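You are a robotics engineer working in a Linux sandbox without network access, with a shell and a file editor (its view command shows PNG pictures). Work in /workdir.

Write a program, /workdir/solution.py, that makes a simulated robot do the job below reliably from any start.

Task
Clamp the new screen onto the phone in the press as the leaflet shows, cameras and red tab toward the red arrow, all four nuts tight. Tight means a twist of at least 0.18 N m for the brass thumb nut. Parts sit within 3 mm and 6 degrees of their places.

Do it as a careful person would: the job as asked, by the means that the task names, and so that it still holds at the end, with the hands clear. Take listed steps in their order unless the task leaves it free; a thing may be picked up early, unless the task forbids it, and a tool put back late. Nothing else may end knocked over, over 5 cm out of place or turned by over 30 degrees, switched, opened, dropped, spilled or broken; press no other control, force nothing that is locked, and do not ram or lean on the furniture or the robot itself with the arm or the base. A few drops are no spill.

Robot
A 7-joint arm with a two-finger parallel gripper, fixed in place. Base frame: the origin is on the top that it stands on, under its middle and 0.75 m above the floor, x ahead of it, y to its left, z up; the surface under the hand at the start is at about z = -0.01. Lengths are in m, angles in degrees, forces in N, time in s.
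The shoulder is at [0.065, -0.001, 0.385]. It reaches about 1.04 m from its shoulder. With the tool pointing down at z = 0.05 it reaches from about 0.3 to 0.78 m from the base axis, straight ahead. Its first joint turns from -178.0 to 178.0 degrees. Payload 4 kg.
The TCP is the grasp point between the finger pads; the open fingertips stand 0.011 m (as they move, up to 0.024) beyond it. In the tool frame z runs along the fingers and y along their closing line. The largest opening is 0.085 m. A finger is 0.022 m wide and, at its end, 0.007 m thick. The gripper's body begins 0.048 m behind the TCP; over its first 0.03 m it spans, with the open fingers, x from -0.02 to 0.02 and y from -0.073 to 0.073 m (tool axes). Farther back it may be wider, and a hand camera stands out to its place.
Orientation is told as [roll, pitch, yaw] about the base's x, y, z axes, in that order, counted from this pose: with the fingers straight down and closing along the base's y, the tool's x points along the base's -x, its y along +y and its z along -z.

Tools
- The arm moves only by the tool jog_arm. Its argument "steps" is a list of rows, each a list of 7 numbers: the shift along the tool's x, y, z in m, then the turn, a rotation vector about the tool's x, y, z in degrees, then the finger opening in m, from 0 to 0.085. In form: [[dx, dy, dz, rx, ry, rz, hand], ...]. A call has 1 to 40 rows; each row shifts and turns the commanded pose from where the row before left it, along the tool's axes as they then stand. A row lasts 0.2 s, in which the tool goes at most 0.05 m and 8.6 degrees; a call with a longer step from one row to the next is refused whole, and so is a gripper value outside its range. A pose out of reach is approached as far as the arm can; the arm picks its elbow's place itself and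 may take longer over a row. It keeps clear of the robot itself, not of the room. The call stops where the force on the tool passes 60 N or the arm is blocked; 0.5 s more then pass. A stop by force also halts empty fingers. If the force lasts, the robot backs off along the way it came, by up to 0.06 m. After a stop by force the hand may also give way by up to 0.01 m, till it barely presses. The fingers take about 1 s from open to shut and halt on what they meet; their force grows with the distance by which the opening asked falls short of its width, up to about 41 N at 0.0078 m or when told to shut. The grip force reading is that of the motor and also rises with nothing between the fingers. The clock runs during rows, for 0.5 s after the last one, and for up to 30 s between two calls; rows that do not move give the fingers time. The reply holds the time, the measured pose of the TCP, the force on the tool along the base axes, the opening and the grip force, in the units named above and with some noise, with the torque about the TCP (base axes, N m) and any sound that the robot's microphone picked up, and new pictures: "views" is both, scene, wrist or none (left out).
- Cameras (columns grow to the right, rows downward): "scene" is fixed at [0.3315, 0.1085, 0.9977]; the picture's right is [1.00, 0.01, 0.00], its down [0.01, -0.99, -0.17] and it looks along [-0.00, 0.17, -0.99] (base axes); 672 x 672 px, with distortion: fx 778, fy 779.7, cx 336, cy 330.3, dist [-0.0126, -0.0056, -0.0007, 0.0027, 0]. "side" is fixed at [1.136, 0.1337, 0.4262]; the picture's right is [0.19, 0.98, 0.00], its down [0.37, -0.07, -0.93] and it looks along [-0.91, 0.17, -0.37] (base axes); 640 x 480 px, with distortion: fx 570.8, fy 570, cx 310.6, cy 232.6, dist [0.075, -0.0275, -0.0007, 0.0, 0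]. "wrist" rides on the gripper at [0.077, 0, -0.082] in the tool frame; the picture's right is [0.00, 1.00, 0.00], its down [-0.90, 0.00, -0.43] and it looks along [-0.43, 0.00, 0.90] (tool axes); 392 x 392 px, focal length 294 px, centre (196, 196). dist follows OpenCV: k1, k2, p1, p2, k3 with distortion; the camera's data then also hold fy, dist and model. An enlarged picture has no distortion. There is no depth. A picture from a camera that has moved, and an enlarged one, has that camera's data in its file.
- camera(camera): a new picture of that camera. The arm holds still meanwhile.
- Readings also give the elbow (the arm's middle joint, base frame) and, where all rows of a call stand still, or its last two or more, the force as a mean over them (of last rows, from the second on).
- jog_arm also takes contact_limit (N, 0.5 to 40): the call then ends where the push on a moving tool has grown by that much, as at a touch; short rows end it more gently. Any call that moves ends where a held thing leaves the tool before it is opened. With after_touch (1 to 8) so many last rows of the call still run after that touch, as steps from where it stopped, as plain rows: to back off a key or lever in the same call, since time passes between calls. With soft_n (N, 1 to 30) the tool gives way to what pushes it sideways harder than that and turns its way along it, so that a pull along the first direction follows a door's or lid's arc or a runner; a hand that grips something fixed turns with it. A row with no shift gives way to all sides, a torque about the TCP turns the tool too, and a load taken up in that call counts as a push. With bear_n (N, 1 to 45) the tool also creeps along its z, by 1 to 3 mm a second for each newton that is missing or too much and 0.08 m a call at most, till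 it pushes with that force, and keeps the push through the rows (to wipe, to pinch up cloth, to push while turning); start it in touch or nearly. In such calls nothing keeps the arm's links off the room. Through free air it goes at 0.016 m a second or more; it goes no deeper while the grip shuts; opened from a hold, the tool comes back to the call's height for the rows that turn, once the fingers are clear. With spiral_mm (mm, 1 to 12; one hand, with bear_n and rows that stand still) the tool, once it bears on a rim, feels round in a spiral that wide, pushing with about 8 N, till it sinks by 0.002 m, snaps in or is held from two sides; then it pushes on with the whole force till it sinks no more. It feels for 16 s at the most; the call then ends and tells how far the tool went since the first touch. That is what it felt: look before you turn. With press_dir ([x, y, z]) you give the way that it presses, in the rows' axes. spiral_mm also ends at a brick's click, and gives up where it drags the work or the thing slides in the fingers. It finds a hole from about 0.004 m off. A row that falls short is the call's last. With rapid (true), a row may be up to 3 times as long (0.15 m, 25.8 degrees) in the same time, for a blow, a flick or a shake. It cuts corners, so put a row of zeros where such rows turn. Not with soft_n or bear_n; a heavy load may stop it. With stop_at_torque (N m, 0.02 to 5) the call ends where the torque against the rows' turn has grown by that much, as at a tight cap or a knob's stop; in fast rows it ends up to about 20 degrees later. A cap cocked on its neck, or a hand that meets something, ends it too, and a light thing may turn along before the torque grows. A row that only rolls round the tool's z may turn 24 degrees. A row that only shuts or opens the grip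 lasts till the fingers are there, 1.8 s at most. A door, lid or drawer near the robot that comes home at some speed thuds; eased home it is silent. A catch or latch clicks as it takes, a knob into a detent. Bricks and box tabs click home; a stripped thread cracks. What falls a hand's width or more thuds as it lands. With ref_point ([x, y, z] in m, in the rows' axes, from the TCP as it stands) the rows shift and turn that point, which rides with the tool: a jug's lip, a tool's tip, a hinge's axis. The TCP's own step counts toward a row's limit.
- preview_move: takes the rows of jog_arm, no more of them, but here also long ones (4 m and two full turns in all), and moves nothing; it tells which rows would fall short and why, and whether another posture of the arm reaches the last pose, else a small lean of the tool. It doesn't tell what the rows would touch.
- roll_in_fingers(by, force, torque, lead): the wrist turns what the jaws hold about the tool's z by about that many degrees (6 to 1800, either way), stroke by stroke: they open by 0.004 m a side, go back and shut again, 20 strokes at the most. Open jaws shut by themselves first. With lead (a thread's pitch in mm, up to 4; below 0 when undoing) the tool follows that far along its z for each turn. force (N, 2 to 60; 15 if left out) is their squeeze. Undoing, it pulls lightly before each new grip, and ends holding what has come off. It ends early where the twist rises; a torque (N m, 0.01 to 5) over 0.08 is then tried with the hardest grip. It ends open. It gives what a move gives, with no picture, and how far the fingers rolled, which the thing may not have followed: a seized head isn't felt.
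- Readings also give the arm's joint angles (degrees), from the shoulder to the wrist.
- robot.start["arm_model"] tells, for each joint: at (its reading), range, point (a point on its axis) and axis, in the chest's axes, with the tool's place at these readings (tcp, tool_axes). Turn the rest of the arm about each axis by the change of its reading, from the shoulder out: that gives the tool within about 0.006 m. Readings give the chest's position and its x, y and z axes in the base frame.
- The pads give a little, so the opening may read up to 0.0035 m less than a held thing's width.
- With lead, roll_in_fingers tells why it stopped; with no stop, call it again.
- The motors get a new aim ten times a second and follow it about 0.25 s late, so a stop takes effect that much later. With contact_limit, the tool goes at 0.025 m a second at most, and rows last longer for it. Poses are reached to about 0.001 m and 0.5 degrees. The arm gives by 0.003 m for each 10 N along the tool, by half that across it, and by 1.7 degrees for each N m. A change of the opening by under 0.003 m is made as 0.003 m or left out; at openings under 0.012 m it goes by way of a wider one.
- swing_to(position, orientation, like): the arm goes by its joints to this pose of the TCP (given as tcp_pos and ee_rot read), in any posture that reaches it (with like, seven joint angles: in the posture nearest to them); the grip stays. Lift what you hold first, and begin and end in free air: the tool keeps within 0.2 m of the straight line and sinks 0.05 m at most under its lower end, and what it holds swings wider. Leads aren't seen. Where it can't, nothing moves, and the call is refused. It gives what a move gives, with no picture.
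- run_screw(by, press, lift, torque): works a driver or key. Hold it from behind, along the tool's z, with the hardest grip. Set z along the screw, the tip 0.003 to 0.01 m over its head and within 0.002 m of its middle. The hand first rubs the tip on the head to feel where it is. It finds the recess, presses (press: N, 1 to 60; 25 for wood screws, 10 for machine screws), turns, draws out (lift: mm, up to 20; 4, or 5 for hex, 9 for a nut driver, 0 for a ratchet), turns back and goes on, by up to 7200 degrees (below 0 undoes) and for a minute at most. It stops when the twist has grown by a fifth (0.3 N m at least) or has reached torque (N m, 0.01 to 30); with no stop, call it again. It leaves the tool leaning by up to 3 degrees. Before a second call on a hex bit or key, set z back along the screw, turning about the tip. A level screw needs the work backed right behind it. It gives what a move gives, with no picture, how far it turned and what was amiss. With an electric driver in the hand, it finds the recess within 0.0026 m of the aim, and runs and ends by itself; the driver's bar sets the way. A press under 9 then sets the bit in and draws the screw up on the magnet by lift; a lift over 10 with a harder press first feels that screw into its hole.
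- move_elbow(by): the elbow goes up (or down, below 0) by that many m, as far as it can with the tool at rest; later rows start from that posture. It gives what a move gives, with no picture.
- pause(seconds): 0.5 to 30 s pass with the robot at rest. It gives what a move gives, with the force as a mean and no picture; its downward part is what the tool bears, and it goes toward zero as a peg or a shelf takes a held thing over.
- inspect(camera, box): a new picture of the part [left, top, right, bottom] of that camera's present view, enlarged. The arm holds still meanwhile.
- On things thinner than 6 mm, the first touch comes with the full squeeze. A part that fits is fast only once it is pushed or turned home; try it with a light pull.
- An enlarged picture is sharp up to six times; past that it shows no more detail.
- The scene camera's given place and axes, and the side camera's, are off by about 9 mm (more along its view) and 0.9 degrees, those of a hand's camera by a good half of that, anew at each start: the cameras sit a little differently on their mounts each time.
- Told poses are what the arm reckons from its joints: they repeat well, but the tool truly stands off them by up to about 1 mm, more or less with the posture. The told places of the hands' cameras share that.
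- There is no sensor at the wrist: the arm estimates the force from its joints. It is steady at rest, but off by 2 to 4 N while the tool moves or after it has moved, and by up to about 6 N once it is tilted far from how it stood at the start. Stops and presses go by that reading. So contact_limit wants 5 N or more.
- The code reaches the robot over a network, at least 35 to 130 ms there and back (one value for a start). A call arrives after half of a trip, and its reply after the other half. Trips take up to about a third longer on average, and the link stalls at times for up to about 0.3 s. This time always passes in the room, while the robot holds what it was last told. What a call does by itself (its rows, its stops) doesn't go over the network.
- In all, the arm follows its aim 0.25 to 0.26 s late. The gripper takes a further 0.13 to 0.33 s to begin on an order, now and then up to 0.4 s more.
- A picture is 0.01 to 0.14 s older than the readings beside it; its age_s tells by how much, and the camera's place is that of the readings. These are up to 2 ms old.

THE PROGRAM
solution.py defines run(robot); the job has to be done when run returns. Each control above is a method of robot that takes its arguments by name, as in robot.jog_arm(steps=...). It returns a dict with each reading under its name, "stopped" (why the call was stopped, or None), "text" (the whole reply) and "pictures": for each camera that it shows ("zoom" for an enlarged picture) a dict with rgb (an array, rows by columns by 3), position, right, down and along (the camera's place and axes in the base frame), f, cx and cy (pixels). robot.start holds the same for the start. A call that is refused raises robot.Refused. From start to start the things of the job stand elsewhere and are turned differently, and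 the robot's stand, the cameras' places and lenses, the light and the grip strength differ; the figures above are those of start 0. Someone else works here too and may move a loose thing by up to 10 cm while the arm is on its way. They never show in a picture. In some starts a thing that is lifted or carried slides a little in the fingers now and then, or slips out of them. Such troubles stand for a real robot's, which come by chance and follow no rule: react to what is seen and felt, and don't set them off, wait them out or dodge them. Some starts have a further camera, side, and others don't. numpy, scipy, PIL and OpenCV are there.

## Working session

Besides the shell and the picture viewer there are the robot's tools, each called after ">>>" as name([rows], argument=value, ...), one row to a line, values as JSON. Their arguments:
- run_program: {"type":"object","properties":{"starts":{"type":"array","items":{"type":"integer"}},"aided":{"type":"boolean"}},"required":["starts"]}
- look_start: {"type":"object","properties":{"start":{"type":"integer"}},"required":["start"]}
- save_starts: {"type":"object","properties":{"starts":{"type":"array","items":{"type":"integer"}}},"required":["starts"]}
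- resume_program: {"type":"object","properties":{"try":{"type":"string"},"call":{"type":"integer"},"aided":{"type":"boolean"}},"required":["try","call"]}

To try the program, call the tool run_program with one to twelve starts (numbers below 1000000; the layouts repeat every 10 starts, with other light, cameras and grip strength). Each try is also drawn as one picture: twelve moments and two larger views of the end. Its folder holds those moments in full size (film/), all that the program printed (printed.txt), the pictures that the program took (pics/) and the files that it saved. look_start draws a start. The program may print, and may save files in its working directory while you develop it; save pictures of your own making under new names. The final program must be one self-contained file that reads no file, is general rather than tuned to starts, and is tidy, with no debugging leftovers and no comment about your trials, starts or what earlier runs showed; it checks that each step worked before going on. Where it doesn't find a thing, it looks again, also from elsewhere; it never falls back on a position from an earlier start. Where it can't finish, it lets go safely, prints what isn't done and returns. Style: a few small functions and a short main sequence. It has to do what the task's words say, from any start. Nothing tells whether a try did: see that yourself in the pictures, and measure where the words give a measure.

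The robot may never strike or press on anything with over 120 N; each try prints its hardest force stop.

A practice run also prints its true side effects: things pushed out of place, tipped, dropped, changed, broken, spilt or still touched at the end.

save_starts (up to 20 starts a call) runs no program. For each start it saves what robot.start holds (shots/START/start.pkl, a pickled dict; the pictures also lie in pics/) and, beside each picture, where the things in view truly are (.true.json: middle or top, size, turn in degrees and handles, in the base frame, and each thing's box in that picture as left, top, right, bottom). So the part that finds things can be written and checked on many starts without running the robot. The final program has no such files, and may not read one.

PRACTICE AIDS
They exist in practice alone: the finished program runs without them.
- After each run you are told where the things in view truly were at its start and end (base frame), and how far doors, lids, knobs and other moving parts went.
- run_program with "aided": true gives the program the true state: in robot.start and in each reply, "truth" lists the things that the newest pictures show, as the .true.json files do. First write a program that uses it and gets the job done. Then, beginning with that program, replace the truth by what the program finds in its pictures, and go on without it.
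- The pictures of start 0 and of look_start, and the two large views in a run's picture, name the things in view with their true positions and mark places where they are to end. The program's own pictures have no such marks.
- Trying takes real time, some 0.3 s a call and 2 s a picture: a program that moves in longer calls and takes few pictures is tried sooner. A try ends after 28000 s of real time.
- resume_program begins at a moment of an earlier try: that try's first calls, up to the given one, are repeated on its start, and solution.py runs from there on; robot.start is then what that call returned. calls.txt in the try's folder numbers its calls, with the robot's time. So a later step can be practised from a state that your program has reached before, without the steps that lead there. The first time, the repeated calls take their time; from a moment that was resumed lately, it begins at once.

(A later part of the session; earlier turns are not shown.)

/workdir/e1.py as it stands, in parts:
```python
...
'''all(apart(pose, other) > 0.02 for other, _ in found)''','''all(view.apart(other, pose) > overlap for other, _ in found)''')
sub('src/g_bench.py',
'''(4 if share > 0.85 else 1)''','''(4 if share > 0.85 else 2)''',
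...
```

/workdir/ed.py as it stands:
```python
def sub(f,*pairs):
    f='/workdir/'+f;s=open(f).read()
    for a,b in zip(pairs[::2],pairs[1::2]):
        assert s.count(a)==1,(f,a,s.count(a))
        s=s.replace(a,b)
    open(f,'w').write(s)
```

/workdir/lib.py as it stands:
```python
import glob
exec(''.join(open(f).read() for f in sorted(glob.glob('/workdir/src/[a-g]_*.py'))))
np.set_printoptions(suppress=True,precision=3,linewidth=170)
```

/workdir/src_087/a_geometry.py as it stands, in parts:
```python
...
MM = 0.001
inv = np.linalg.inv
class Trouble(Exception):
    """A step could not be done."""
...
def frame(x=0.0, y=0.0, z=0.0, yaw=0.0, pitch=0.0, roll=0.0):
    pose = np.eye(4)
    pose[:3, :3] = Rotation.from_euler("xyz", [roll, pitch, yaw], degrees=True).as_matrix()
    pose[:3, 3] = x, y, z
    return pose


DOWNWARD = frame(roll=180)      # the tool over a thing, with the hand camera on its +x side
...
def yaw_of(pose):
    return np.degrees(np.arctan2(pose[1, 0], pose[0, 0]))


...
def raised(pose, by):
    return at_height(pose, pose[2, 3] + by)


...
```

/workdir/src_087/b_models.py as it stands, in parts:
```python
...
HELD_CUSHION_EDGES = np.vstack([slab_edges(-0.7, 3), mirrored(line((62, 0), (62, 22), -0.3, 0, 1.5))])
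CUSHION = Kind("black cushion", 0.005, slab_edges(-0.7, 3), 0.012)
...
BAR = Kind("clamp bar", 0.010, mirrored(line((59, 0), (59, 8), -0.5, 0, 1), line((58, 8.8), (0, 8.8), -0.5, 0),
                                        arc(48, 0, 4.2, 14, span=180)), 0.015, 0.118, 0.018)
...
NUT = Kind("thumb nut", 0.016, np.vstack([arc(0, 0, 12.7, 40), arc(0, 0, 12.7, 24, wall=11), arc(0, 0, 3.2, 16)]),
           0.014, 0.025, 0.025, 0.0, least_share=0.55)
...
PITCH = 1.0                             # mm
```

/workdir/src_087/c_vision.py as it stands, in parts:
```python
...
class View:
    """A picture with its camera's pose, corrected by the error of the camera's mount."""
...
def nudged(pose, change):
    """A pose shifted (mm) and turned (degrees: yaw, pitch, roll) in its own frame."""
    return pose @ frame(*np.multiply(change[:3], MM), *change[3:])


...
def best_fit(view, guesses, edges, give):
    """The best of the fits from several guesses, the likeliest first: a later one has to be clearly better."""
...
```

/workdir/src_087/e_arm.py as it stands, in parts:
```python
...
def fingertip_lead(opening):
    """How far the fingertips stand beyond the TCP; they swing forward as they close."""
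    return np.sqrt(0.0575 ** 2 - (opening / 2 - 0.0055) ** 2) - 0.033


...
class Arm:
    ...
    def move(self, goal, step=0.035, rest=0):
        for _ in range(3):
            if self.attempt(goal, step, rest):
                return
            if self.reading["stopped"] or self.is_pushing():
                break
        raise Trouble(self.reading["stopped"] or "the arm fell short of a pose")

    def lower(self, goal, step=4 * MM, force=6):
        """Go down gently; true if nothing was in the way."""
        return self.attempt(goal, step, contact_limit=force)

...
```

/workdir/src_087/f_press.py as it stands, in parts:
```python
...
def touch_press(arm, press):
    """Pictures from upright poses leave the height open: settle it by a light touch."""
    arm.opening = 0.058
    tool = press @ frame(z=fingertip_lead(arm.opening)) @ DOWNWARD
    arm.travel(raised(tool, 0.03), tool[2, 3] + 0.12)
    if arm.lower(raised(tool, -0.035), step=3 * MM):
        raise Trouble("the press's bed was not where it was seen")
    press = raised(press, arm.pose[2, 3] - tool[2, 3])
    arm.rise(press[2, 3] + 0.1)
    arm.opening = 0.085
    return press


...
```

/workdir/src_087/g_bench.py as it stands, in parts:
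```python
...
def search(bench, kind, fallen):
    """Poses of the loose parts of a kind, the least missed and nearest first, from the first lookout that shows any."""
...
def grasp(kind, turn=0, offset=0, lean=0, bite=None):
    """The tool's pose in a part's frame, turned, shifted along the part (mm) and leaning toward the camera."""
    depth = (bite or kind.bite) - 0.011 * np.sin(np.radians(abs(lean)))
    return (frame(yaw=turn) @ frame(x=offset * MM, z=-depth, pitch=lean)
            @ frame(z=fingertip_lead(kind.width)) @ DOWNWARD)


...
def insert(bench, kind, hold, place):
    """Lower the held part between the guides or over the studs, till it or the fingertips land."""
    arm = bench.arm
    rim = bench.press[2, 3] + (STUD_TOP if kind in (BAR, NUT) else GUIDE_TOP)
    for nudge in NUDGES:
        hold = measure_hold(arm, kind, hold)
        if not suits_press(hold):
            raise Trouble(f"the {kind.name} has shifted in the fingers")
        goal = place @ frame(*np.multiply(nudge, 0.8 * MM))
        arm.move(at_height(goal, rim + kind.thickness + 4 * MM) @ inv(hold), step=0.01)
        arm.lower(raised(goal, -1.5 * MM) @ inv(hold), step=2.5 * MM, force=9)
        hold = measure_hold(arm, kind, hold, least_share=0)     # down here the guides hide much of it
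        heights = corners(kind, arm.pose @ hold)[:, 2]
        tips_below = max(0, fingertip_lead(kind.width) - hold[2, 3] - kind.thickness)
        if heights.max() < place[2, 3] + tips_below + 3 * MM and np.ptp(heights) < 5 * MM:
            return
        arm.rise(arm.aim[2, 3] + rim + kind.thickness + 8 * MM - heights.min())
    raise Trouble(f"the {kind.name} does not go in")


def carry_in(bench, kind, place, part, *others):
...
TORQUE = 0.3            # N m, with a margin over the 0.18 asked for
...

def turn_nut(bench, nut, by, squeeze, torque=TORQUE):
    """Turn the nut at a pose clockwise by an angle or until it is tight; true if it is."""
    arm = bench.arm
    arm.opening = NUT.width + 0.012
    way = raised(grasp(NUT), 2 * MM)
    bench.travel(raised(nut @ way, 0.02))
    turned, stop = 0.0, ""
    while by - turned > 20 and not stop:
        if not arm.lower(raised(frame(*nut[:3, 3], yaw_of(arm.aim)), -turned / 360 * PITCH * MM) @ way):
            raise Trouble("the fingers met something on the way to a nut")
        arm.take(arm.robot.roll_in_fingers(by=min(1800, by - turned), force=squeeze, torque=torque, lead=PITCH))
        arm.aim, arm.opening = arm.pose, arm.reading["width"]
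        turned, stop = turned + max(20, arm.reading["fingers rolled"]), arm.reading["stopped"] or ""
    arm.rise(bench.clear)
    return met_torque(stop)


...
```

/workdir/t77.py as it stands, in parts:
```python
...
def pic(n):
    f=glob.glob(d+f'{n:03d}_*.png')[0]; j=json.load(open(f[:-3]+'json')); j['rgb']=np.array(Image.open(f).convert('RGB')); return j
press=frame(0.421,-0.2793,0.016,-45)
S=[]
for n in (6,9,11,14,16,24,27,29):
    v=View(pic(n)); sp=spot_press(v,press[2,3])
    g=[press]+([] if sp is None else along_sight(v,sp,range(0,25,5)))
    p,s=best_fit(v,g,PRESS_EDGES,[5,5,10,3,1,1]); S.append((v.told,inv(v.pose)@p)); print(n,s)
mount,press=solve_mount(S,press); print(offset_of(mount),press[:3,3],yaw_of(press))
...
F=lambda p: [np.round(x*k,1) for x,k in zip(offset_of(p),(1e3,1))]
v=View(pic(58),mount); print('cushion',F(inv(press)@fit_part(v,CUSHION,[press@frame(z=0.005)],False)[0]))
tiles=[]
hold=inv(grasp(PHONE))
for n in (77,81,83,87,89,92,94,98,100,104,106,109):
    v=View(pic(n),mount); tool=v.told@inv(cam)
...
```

View /workdir/v/a.png

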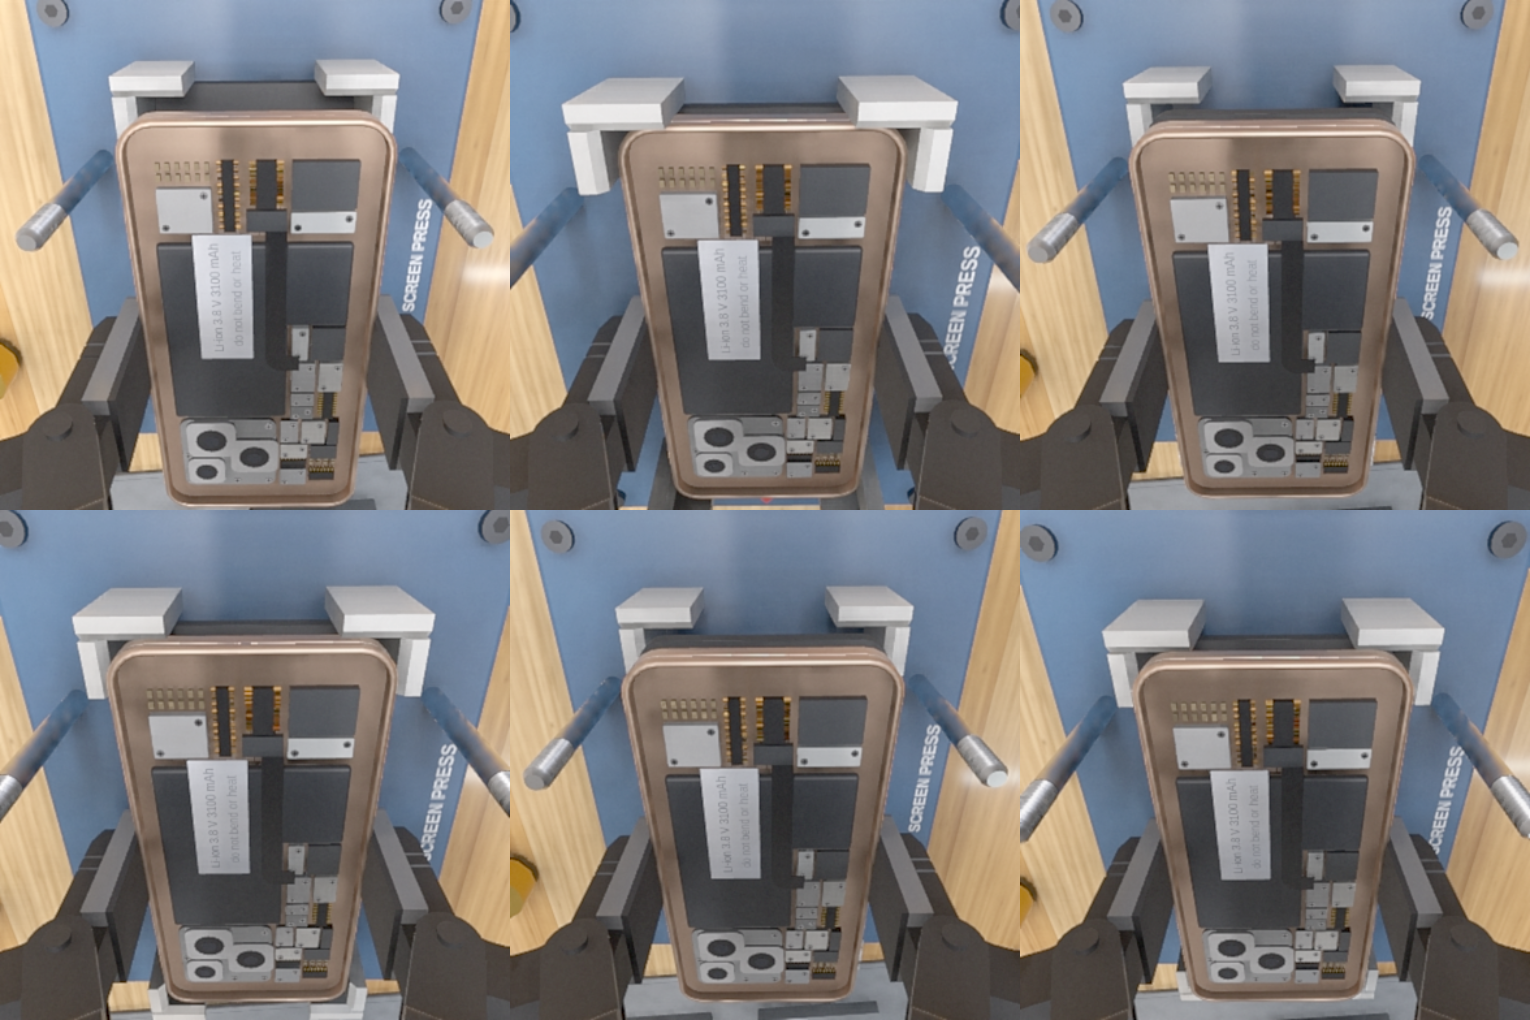

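```bash
cd /workdir && cat ed.py && python3 - <<'EOF'
from ed import *
sub('src/g_bench.py', '''        tips_below = max(0, fingertip_lead(kind.width) - hold[2, 3] - kind.thickness)
        if heights.max() < place[2, 3] + tips_below + 3 * MM and np.ptp(heights) < 5 * MM:
            return
''', '''        tips_below = max(0, fingertip_lead(kind.width) - hold[2, 3] - kind.thickness)
        landed = heights < place[2, 3] + tips_below + 3 * MM
        if landed.all() and np.ptp(heights) < 5 * MM:
            return
        if landed.any() and kind not in (BAR, NUT) and heights.max() < rim + kind.thickness - 5 * MM:
            return      # it slants, but between the guides, and the fingertips could lift out the part below
''')
sub('src/g_bench.py', '''def turn_nut(bench, nut, by, squeeze, torque=TORQUE):''', '''def surround_nut(arm, tool):
    """Lower the open fingers round a nut on its stud, beginning anew from above after a touch."""
    for force in (6, 8, 10):
        if arm.lower(tool, force=force):
            return
        arm.move(raised(tool, 0.02), step=0.01, rest=2)
    raise Trouble("the fingers met something on the way to a nut")


def turn_nut(bench, nut, by, squeeze, torque=TORQUE):''')
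sub('src/g_bench.py', '''        if not arm.lower(raised(frame(*nut[:3, 3], yaw_of(arm.aim)), -turned / 360 * PITCH * MM) @ way):
            raise Trouble("the fingers met something on the way to a nut")
''', '''        surround_nut(arm, raised(frame(*nut[:3, 3], yaw_of(arm.aim)), -turned / 360 * PITCH * MM) @ way)
''')
EOF
./build.sh debug.py; cat sm.sh; grep -h "mv L" runs/08[357]_start*/log.txt | grep -c .
```

```text
def sub(f,*pairs):
    f='/workdir/'+f;s=open(f).read()
    for a,b in zip(pairs[::2],pairs[1::2]):
        assert s.count(a)==1,(f,a,s.count(a))
        s=s.replace(a,b)
    open(f,'w').write(s)
1367 solution.py
#!/bin/sh
# summary of troubles: sm.sh 017
for d in runs/$1_start*; do echo "== $d: $(tail -1 $d/printed.txt | cut -c1-110) t=$(tail -1 $d/log.txt | awk '{print $1}') seated=$(grep -c ' INPLACE' $d/log.txt) lowers=$(grep -c 'mv L' $d/log.txt)"; grep -E '!!' $d/log.txt | grep -v -E '!! (pick_up|insert|measure_hold|search|turn_nut short)|carry_in DROPPED|PLACE .* False' | sed -e 's/  */ /g' -e 's/carry_in //' | cut -c1-110 | head -${2:-6}; done
1684
```

>>> run_program(starts=[228,231])

```text
start 228: the program ran to its end; ended at 1395 s after 431 calls; force stops 0; side effects: none; picture: runs/089_start228/film.png
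truly, at the start (base frame, m): black rubber cushion middle [0.277, -0.107, 0.013], turned -48.0 degrees; screenless phone middle [0.209, -0.169, 0.014], turned -48.0 degrees; new screen middle [0.144, -0.228, 0.012], turned -48.0 degrees; orange silicone pad middle [0.464, -0.519, 0.013], turned -41.0 degrees; pressure plate middle [0.523, -0.453, 0.015], turned -41.0 degrees; red clamp bar middle [0.576, -0.393, 0.015], turned -41.0 degrees; red clamp bar middle [0.611, -0.353, 0.015], turned -41.0 degrees; brass thumb nut middle [0.281, -0.308, 0.008], turned -128.0 degrees; brass thumb nut middle [0.423, -0.121, 0.008], turned 112.0 degrees; brass thumb nut middle [0.484, -0.203, 0.008], turned 64.0 degrees; brass thumb nut middle [0.34, -0.383, 0.008], turned -3.0 degrees; grey phone mat middle [0.211, -0.167, 0.005], turned -48.0 degrees; grey press parts mat middle [0.533, -0.441, 0.005], turned -41.0 degrees
truly, at the end (base frame, m): black rubber cushion middle [0.421, -0.279, 0.018], turned -45.0 degrees; screenless phone middle [0.421, -0.279, 0.024], turned -45.0 degrees; new screen middle [0.421, -0.279, 0.028], turned -45.0 degrees; orange silicone pad middle [0.42, -0.279, 0.033], turned -45.0 degrees; pressure plate middle [0.421, -0.28, 0.041], turned -45.0 degrees; red clamp bar middle [0.447, -0.307, 0.051], turned -135.0 degrees; red clamp bar middle [0.395, -0.253, 0.051], turned 45.0 degrees; brass thumb nut middle [0.36, -0.286, 0.064], turned 44.0 degrees; brass thumb nut middle [0.414, -0.34, 0.064], turned -79.0 degrees; brass thumb nut middle [0.481, -0.272, 0.064], turned -50.0 degrees; brass thumb nut middle [0.428, -0.219, 0.064], turned -131.0 degrees; grey press parts mat middle [0.533, -0.441, 0.005], turned -41.0 degrees; screen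 press leaflet middle [0.578, -0.062, 0.133], turned -46.0 degrees; grey phone mat middle [0.211, -0.167, 0.005], turned -48.0 degrees; return label middle [0.766, -0.506, 0.053], turned -45.0 degrees; wall charger middle [0.699, -0.569, 0.011], turned -45.0 degrees
truly, parts that move: curing button slides from 0 (shut) to 2 (open) mm: -0 at the start, -0 to -0 on the way, -0 at the end
The screen is clamped and all four nuts are tight.

start 231: the program ran to its end; ended at 1373 s after 412 calls; force stops 0; side effects: none; picture: runs/089_start231/film.png
truly, at the start (base frame, m): black rubber cushion middle [0.317, -0.09, 0.013], turned -39.0 degrees; screenless phone middle [0.259, -0.161, 0.014], turned -39.0 degrees; new screen middle [0.203, -0.229, 0.012], turned -39.0 degrees; orange silicone pad middle [0.48, -0.536, 0.013], turned -40.0 degrees; pressure plate middle [0.537, -0.469, 0.015], turned -40.0 degrees; red clamp bar middle [0.588, -0.408, 0.015], turned -40.0 degrees; red clamp bar middle [0.623, -0.366, 0.015], turned -40.0 degrees; brass thumb nut middle [0.33, -0.382, 0.008], turned 164.0 degrees; brass thumb nut middle [0.262, -0.35, 0.008], turned 159.0 degrees; brass thumb nut middle [0.462, -0.156, 0.008], turned 95.0 degrees; brass thumb nut middle [0.544, -0.241, 0.008], turned 113.0 degrees; screen press leaflet middle [0.607, -0.099, 0.133], turned -41.0 degrees; grey phone mat middle [0.26, -0.16, 0.005], turned -39.0 degrees
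truly, at the end (base frame, m): black rubber cushion middle [0.421, -0.279, 0.018], turned -45.0 degrees; screenless phone middle [0.421, -0.279, 0.024], turned -45.0 degrees; new screen middle [0.42, -0.279, 0.028], turned -45.0 degrees; orange silicone pad middle [0.421, -0.279, 0.033], turned -45.0 degrees; pressure plate middle [0.421, -0.279, 0.041], turned -45.0 degrees; red clamp bar middle [0.447, -0.306, 0.051], turned 45.0 degrees; red clamp bar middle [0.393, -0.253, 0.051], turned 46.0 degrees; brass thumb nut middle [0.414, -0.34, 0.064], turned 12.0 degrees; brass thumb nut middle [0.36, -0.286, 0.064], turned -41.0 degrees; brass thumb nut middle [0.428, -0.218, 0.064], turned -32.0 degrees; brass thumb nut middle [0.482, -0.272, 0.064], turned 27.0 degrees; screen press leaflet middle [0.607, -0.099, 0.133], turned -41.0 degrees; grey press parts mat middle [0.547, -0.457, 0.005], turned -40.0 degrees; grey phone mat middle [0.26, -0.16, 0.005], turned -39.0 degrees; return label middle [0.767, -0.506, 0.053], turned -45.0 degrees; wall charger middle [0.699, -0.569, 0.011], turned -45.0 degrees
truly, parts that move: teal mailer left inner wall turns from 90 (shut) to 0 (open) degrees: 0 at the start, 0 to 0 on the way, 0 at the end
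The screen is clamped and all four nuts are tight.
```

```bash
cd /workdir && ./sm.sh 089; echo; awk '$1>1195 && $1<1275' runs/089_start228/log.txt | cut -c1-230; echo; grep -E "MOUNT|PRESS" runs/089_start231/log.txt | cut -c1-250;  awk '$1>44 && $1<105' runs/089_start231/log.txt | grep -E "HOLD|mv L|INPLACE|INSERT|grip" | cut -c1-220
```

```text
== runs/089_start228: The screen is clamped and all four nuts are tight. t=1395.0 seated=15 lowers=51
 258.4 !! NOT IN PLACE clamp bar [0.1 0.2 7.4] [ 0. 0. -0.2]
== runs/089_start231: The screen is clamped and all four nuts are tight. t=1372.9 seated=15 lowers=48
 619.9 !! the thumb nut is not where it was seen

1200.4   roll (360.3,-286.7,84.3 y156.80 t0.22) 200.0 3 0.036 the twist at the wrist rose to the torque asked for
1201.6    mv   (360.3,-286.7,129.9 y156.80 t0.22) True [-0.2  0.3 -0.3] [-0.  0. -0.] [ -13   45   45  113  -49   42 -113] [4.3 0.7 0.1] 0.036 
1201.6 TURNED [-38. -48.  57.] [ 0 700 True
1208.4    mv   (413.9,-339.8,129.9 y-45.01 t0.00) True [0.1 0.4 0.1] [ 0.1 -0.2  0.1] [-60  48 -26  96  28  42 -25] [ 0.9 -1.1 -0.6] 0.036 
1209.3    mv   (413.9,-339.8,105.0 y-45.01 t0.00) True [ 0.2 -0.2 -0.6] [ 0.1 -0.2  0.2] [-59  50 -24  96  29  39 -26] [-0.5  0.1  1.6] 0.036 
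1211.1    mv L (413.9,-339.8,85.0 y-45.07 t0.00) True [0.2 0.4 0.4] [-0.2  0.1  0.1] [-58  52 -23  97  32  37 -28] [ 2.2 -1.2  2.1] 0.036 
1231.2   roll (413.4,-340.1,84.1 y-177.70 t0.10) 177.0 3 0.036 the twist at the wrist rose to the torque asked for
1232.4    mv   (413.4,-340.1,129.9 y-177.70 t0.10) True [-0.1 -0.5 -0.6] [-0. -0. -0.] [ -33   45   17   97  -18   40 -117] [ 0.9 -2.  -2.8] 0.036 
1232.4 TURNED [ 38. -48.  57.] [ 0 700 True
1236.6    mv   (481.8,-271.9,129.9 y-45.01 t0.00) True [-0.6  0.1 -0.1] [-0.2  0.  -0. ] [-43  47 -17  94  19  41 -28] [ 1.9 -1.5  0.1] 0.036 
1237.6    mv   (481.8,-271.9,105.0 y-45.01 t0.00) True [-0.4 -0.2 -0. ] [-0.2 -0.   0.1] [-42  49 -15  94  19  38 -28] [ 1.  -1.8  0.2] 0.036 
1239.5    mv L (481.8,-271.9,85.0 y-45.04 t0.00) True [ 0.1 -0.  -0.8] [-0.2  0.1  0.1] [-41  51 -14  94  20  36 -28] [1.2 0.  0.6] 0.036 
1254.5   roll (481.4,-271.8,85.5 y-74.60 t0.36) 23.0 2 0.0391 the twist at the wrist rose to the torque asked for
1255.7    mv   (481.4,-271.8,129.9 y-74.60 t0.36) True [ 0.9  0.5 -0.1] [ 0.1 -0.  -0. ] [-38  45  -7  94   7  40 -47] [ 2.2 -1.4 -2. ] 0.0391 
1255.7 TURNED [38. 48. 57.] [ 0.   300 True
1257.3    mv   (428.1,-218.2,129.9 y-45.01 t0.00) True [ 0.1 -0.1  0. ] [-0.   0.1  0.4] [-40  40 -13 109  16  31 -30] [ 0.4 -0.9 -1.4] 0.0365 
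1258.3    mv   (428.1,-218.2,105.0 y-45.01 t0.00) True [ 0.1 -0.3  0.2] [ 0. -0. -0.] [-39  43 -12 109  17  28 -30] [ 0.9 -1.7  1.7] 0.0365 
1259.9    mv L (428.1,-218.2,85.0 y-45.01 t0.00) True [-0.1 -0.1  0.7] [ 0.  -0.  -0.1] [-38  46 -10 110  18  25 -31] [ 2.1 -2.2  0.4] 0.0365 
1274.2   roll (427.7,-217.7,85.2 y-66.70 t0.00) 22.0 2 0.0391 the twist at the wrist rose to the torque asked for

  23.3 MOUNT [ 1.1 -6.9 -3.3] [ 0.1 -0.1  0.6] (421.7,-279.7,14.8 y-44.98 t0.00) [array([ 0.1, -0. , -0.2]), array([-0.1,  0. ,  0.2]), array([ 0., -0.,  0.]), array([-0.1, -0.1, -0.1]), array([0. , 0. , 0.1])]
  31.0 MOUNT [ 1.1 -6.3 -4.6] [ 0.1 -0.1  0.6] (421.7,-279.7,16.2 y-44.98 t0.00) [array([ 0.1, -0. , -0.2]), array([-0.1,  0. ,  0.2]), array([0., 0., 0.]), array([-0.1, -0.1, -0.1]), array([0. , 0. , 0.1])]
  43.5 MOUNT [ 0.8 -6.3 -4.5] [ 0.1 -0.   0.6] (421.6,-279.7,16.2 y-44.95 t0.00) [array([ 0.1,  0. , -0.2]), array([0. , 0.1, 0.2]), array([ 0.,  0., -0.]), array([ 0. , -0.1, -0.1]), array([0.2, 0.1, 0.1]), array([-0.1, -0.1,  0. ]), array([-0.2, -0
  43.5 PRESS (421.6,-279.7,16.2 y-44.95 t0.00) [ 0.8 -6.3 -4.5] [ 0.1 -0.   0.6]
  54.1    mv L (317.9,-90.0,20.2 y-39.11 t0.00) True [ 0.1 -0.3 -0. ] [-0.2 -0.   0.1] [-18  53   1 138   4 -11 -24] [-0.2  1.7  0.7] 0.0684 
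  56.8    grip 0 0.058 36.8
  61.0   HOLD [-0.1  0.3  7.8] [-0.   0.  -0.1] at (422.0,-279.6,62.4 y-44.76 t0.31)
  66.3    mv L (421.8,-279.5,27.5 y-45.08 t0.04) False [-0.1 -0.2 -8.5] [-0.  -0.2  0.1] [-41  53  -5 103  11  23 -17] [-1.6  0.2  2.4] 0.058 stopped in row 13: the force on the tool changed by as much as was asked; the 
  66.3   HOLD [0.2 0.3 7.7] [-0.   0.  -0.1] at (421.8,-279.6,28.3 y-45.10 t0.16)
  66.3 INSERTED black cushion
  69.0    grip 0.068 0.0684 0.1
  71.6 INPLACE black cushion [ 0.  -0.   0.8] [ 0.   0.  -0.3]
  82.7    mv L (259.8,-161.4,21.0 y-39.10 t0.00) True [-0.  -0.5 -0. ] [-0.  -0.1 -0.1] [-35  53   4 141  13 -15 -13] [-1.1  1.9  1.3] 0.0684 
  85.4    grip 0 0.058 35.5
  89.5   HOLD [-0.5  0.1  7.3] [-0. -0.  0.] at (421.6,-280.3,63.6 y-45.13 t0.05)
  93.7    mv L (421.9,-279.9,34.0 y-44.91 t0.05) False [-0.1 -0.2 -5.2] [-0.  -0.   0.1] [-40  53  -4 104   8  22 -14] [-1.4  2.   0.6] 0.058 stopped in row 11: the force on the tool changed by as much as was asked; the 
  93.7   HOLD [-0.1  0.3  7.2] [-0.   0.1  0.1] at (421.7,-279.9,32.0 y-45.09 t0.06)
  93.7 INSERTED phone
  95.0    grip 0.068 0.068 0.0
  97.5 INPLACE phone [-0.1  0.   0.3] [ 0.   0.  -0.1]
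```

```bash
cd /workdir && python3 - <<'EOF'
s=open('t77.py').read()
s=s.replace("press=frame(0.421,-0.2793,0.016,-45)","press=frame(0.4216,-0.2797,0.0162,-44.95); m0=nudged(np.eye(4),[0.8,-6.3,-4.5,0.6,0,0.1])").replace("v=View(pic(n)); sp","v=View(pic(n),m0); sp").replace("S.append((v.told,inv(v.pose)@p)); print(n,s)","S.append((v.told,inv(v.pose)@p)); print(n,s,p[:3,3]*1e3)")
s=s.replace("for n in (77,81,","for n in (77,81,").replace("v=View(pic(58),mount)","""for n in (49,53):
    v=View(pic(n),mount); tool=v.told@inv(cam); hold=inv(grasp(CUSHION))
    p,s=best_fit(v,[tool@hold],HELD_CUSHION_EDGES,[3,0.7,5,0.3,3,0.02]); print(n,'tool',*F(inv(press)@tool@DOWNWARD),'part',*F(inv(press)@p),round(s,2))
v=View(pic(58),mount)""")
open('t77.py','w').write(s)
EOF
python3 t77.py; sed -n 45,68p runs/088_start231/calls.txt | tr '\n' ';'
```

```text
6 0.8484848484848485 [ 421.54  -279.674   16.121]
9 0.9805194805194806 [ 421.77  -279.497   16.487]
11 0.8898305084745762 [ 421.506 -279.53    16.252]
14 0.9612903225806452 [ 421.448 -280.008   16.129]
16 0.9210526315789473 [ 421.582 -279.529   16.309]
24 0.9290322580645162 [ 421.265 -279.905   16.167]
27 0.9354838709677419 [ 421.673 -279.669   16.119]
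29 0.898936170212766 [ 421.833 -279.68    16.101]
(array([ 0.001, -0.006, -0.005]), array([ 0.209, -0.05 ,  0.581])) [ 0.422 -0.28   0.016] -44.924808338507034
49 tool [ 0.8 -0.3 53.3] [ 0.3 -0.2  0.2] part [ 0.8 -0.3 45.7] [ 0.3 -0.2  0.2] 0.85
53 tool [-0.6  0.  19.1] [ 0.  -0.1 -0.2] part [-0.5  0.  11.6] [ 0.  -0.1 -0.2] 0.82
cushion [array([-0.1,  0.2,  5.6]), array([0., 0., 0.])]
77 tool [ 1.  -0.7 53.5] [ 0.  -0.1  0.2] hold [-0.8  0.1  5.5] [-0.  -0.   0.2] part [ 0.2 -0.8 48. ] [ 0.  -0.1 -0. ] 1.0
81 tool [ 0.8 -0.5 22.2] [ 0.  -0.   0.1] hold [-1.1  0.1  5.2] [-0.   2.9  0.1] part [-0.3 -0.6 17. ] [ 0.  -2.9  0. ] 1.0
83 tool [ 0.6 -0.3 49.5] [ 0.1 -0.1  0.1] hold [-1.1  0.1  5.2] [-0.   2.9  0.1] part [-0.4 -0.4 44.3] [ 0.1 -2.9  0. ] 1.0
87 tool [ 1.3  0.2 31.3] [0.1 2.6 0.1] hold [-1.3  0.1  5. ] [-0.   5.2  0.1] part [-0.3  0.1 26.3] [ 0.1 -2.5  0. ] 1.0
89 tool [ 1.   0.2 48.9] [0.1 2.6 0.1] hold [-1.4  0.1  5. ] [-0.   5.2  0.1] part [-0.6  0.1 44. ] [ 0.1 -2.6  0. ] 1.0
92 tool [ 1.9 -0.1 35.8] [-0.1  4.9  0.2] hold [-1.4  0.1  4.9] [-0.   5.5  0.1] part [ 0.1 -0.3 30.9] [-0.1 -0.6  0.1] 1.0
94 tool [ 1.5 -0.5 46.6] [0.1 5.2 0.2] hold [-1.4  0.1  5. ] [-0.   5.5  0.1] part [-0.4 -0.6 41.8] [ 0.1 -0.3  0.1] 1.0
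98 tool [ 2.   0.3 29.7] [-0.1  5.9  0. ] hold [-1.8  0.1  4.7] [-0.   8.8  0.1] part [-0.3  0.2 25.2] [-0.1 -3.  -0. ] 1.0
100 tool [ 2.4 -0.4 49.5] [-0.   5.8 -0.1] hold [-1.7  0.1  4.7] [-0.   8.9  0.1] part [ 0.2 -0.5 45. ] [-0.1 -3.1 -0.2] 1.0
104 tool [ 2.8  0.2 35.7] [ 0.   8.6 -0. ] hold [-1.7  0.1  4.7] [-0.   8.7  0.1] part [ 0.4  0.1 31.3] [-0.  -0.1 -0.1] 1.0
106 tool [ 2.7  0.4 44.7] [-0.2  8.6 -0.1] hold [-1.8  0.1  4.7] [-0.   8.7  0.1] part [ 0.3  0.3 40.3] [-0.2 -0.2 -0.1] 1.0
109 tool [ 2.5 -0.3 28. ] [0.2 8.8 0.1] hold [-2.3  0.1  4.4] [-0.  13.6  0.1] part [-0.5 -0.4 24.1] [ 0.2 -4.8 -0. ] 1.0
45 72.4 s jog_arm;46 73.4 s jog_arm;47 73.5 s inspect;48 73.7 s preview_move;49 76.3 s jog_arm;50 76.4 s camera;51 79.0 s inspect;52 79.1 s preview_move;53 81.1 s jog_arm;54 82.6 s jog_arm;55 82.7 s inspect;56 83.8 s jog_arm;57 85.3 s jog_arm;58 86.1 s jog_arm;59 88.0 s jog_arm;60 89.2 s jog_arm;61 90.6 s jog_arm;62 92.2 s jog_arm;63 92.2 s inspect;64 93.3 s jog_arm;65 96.2 s jog_arm;66 96.2 s inspect;67 97.3 s jog_arm;68 97.3 s inspect;
```

View /workdir/runs/088_start228/film.png

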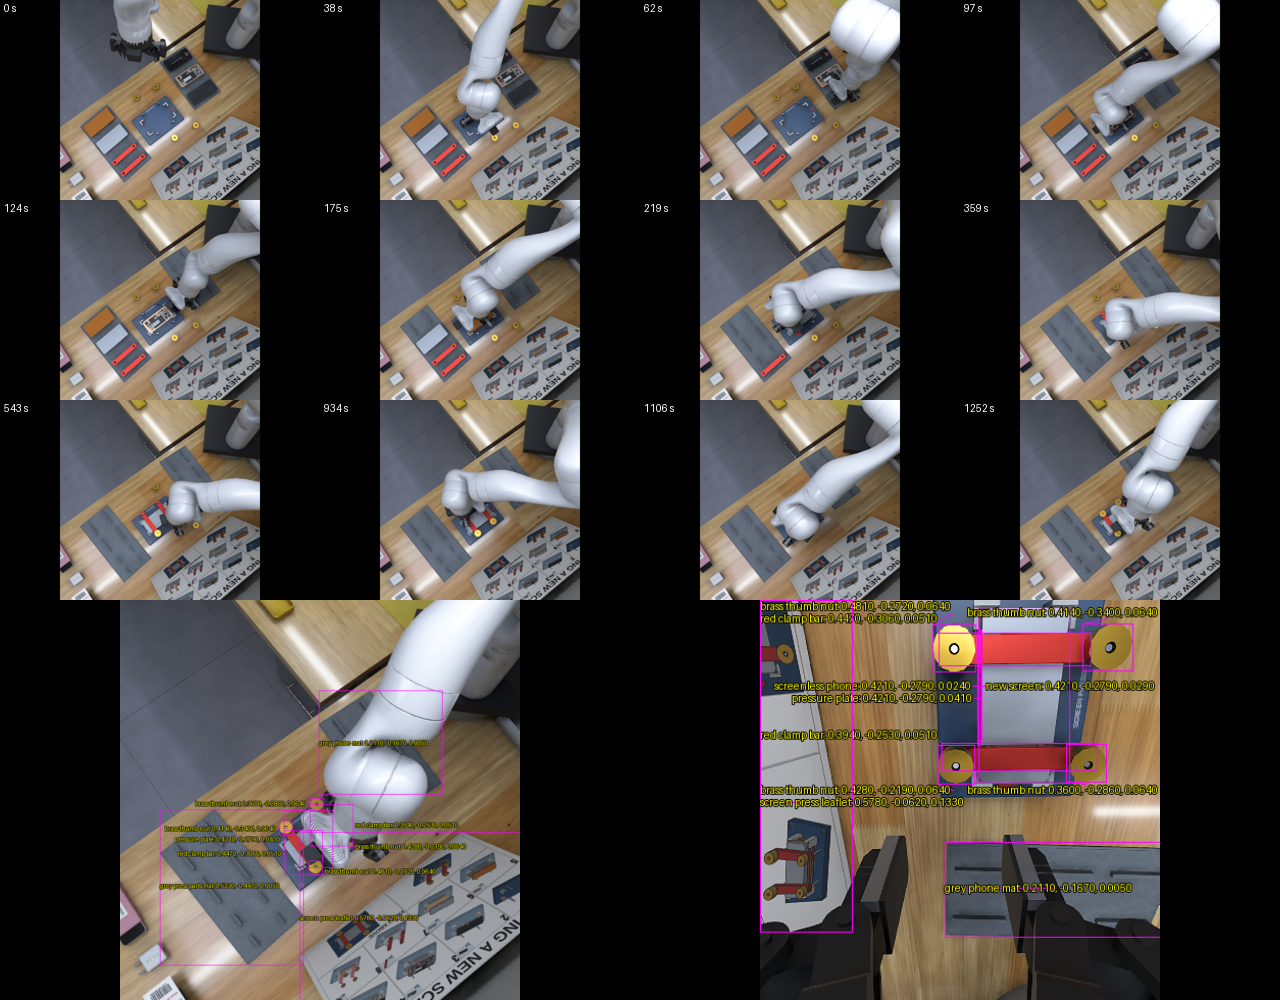

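```bash
cd /workdir && cat > falsestop.py <<'EOF'
import glob,re
n=0; F=[]
for f in sorted(glob.glob('runs/0[5-9]*_start*/log.txt')):
    L=open(f).read().split('\n')
    for i,l in enumerate(L[:-1]):
        if 'mv L' in l and ' roll ' in L[i+1]:
            n+=1
            m=re.search(r'True \[(.*?)\] \[(.*?)\] \[(.*?)\] \[(.*?)\] ([\d.]+)',l)
            if not m: print(f,l); continue
            e=[float(x) for x in m[1].split()]; t=[float(x) for x in m[2].split()]; w=[float(x) for x in m[4].split()]
            p=re.search(r'True \[(.*?)\] \[(.*?)\] \[(.*?)\] \[(.*?)\] ([\d.]+)',L[i-1])
            w0=[float(x) for x in p[4].split()] if p else w
            F.append((max(abs(x) for x in e),max(abs(x) for x in t),sum((a-b)**2 for a,b in zip(w,w0))**.5,float(m[5]),f,l[:7]))
print(n)
for k in range(3): print([ (round(x[k],1),x[4][5:18],x[5]) for x in sorted(F,key=lambda x:-x[k])[:6]])
print([ (x[3],x[4][5:18],x[5]) for x in sorted(F,key=lambda x:x[3])[:6]])
EOF
python3 falsestop.py
```

```text
2055
[(1.3, '085_start128/', ' 416.5 '), (1.3, '085_start141/', '1023.7 '), (1.3, '087_start111/', ' 751.7 '), (1.2, '056_start79/l', ' 300.6 '), (1.2, '078_start100/', ' 645.2 '), (1.2, '078_start1017', '1400.5 ')]
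[(0.5, '078_start1017', ' 763.9 '), (0.5, '085_start1010', ' 748.5 '), (0.4, '056_start72/l', ' 415.1 '), (0.4, '056_start76/l', ' 418.1 '), (0.4, '056_start78/l', ' 346.1 '), (0.4, '056_start78/l', ' 705.9 ')]
[(5.0, '085_start145/', '1298.1 '), (4.8, '083_start131/', ' 644.7 '), (4.3, '063_start83/l', ' 846.3 '), (4.2, '083_start133/', '1340.8 '), (3.7, '056_start79/l', '1051.5 '), (3.7, '083_start135/', ' 858.8 ')]
[(0.0351, '056_start79/l', ' 866.5 '), (0.0351, '063_start90/l', ' 676.9 '), (0.0351, '078_start103/', ' 864.7 '), (0.0351, '087_start73/l', ' 674.7 '), (0.0352, '056_start70/l', ' 307.4 '), (0.0352, '063_start84/l', ' 644.2 ')]
```

```bash
cd /workdir && python3 - <<'EOF'
from ed import *
sub('src/f_press.py', "if arm.lower(raised(tool, -0.035), step=3 * MM):", "if arm.lower(raised(tool, -0.035), step=3 * MM, force=8):")
EOF
awk 'length>120' src/*.py; ./build.sh debug.py
```

```text
1367 solution.py
```

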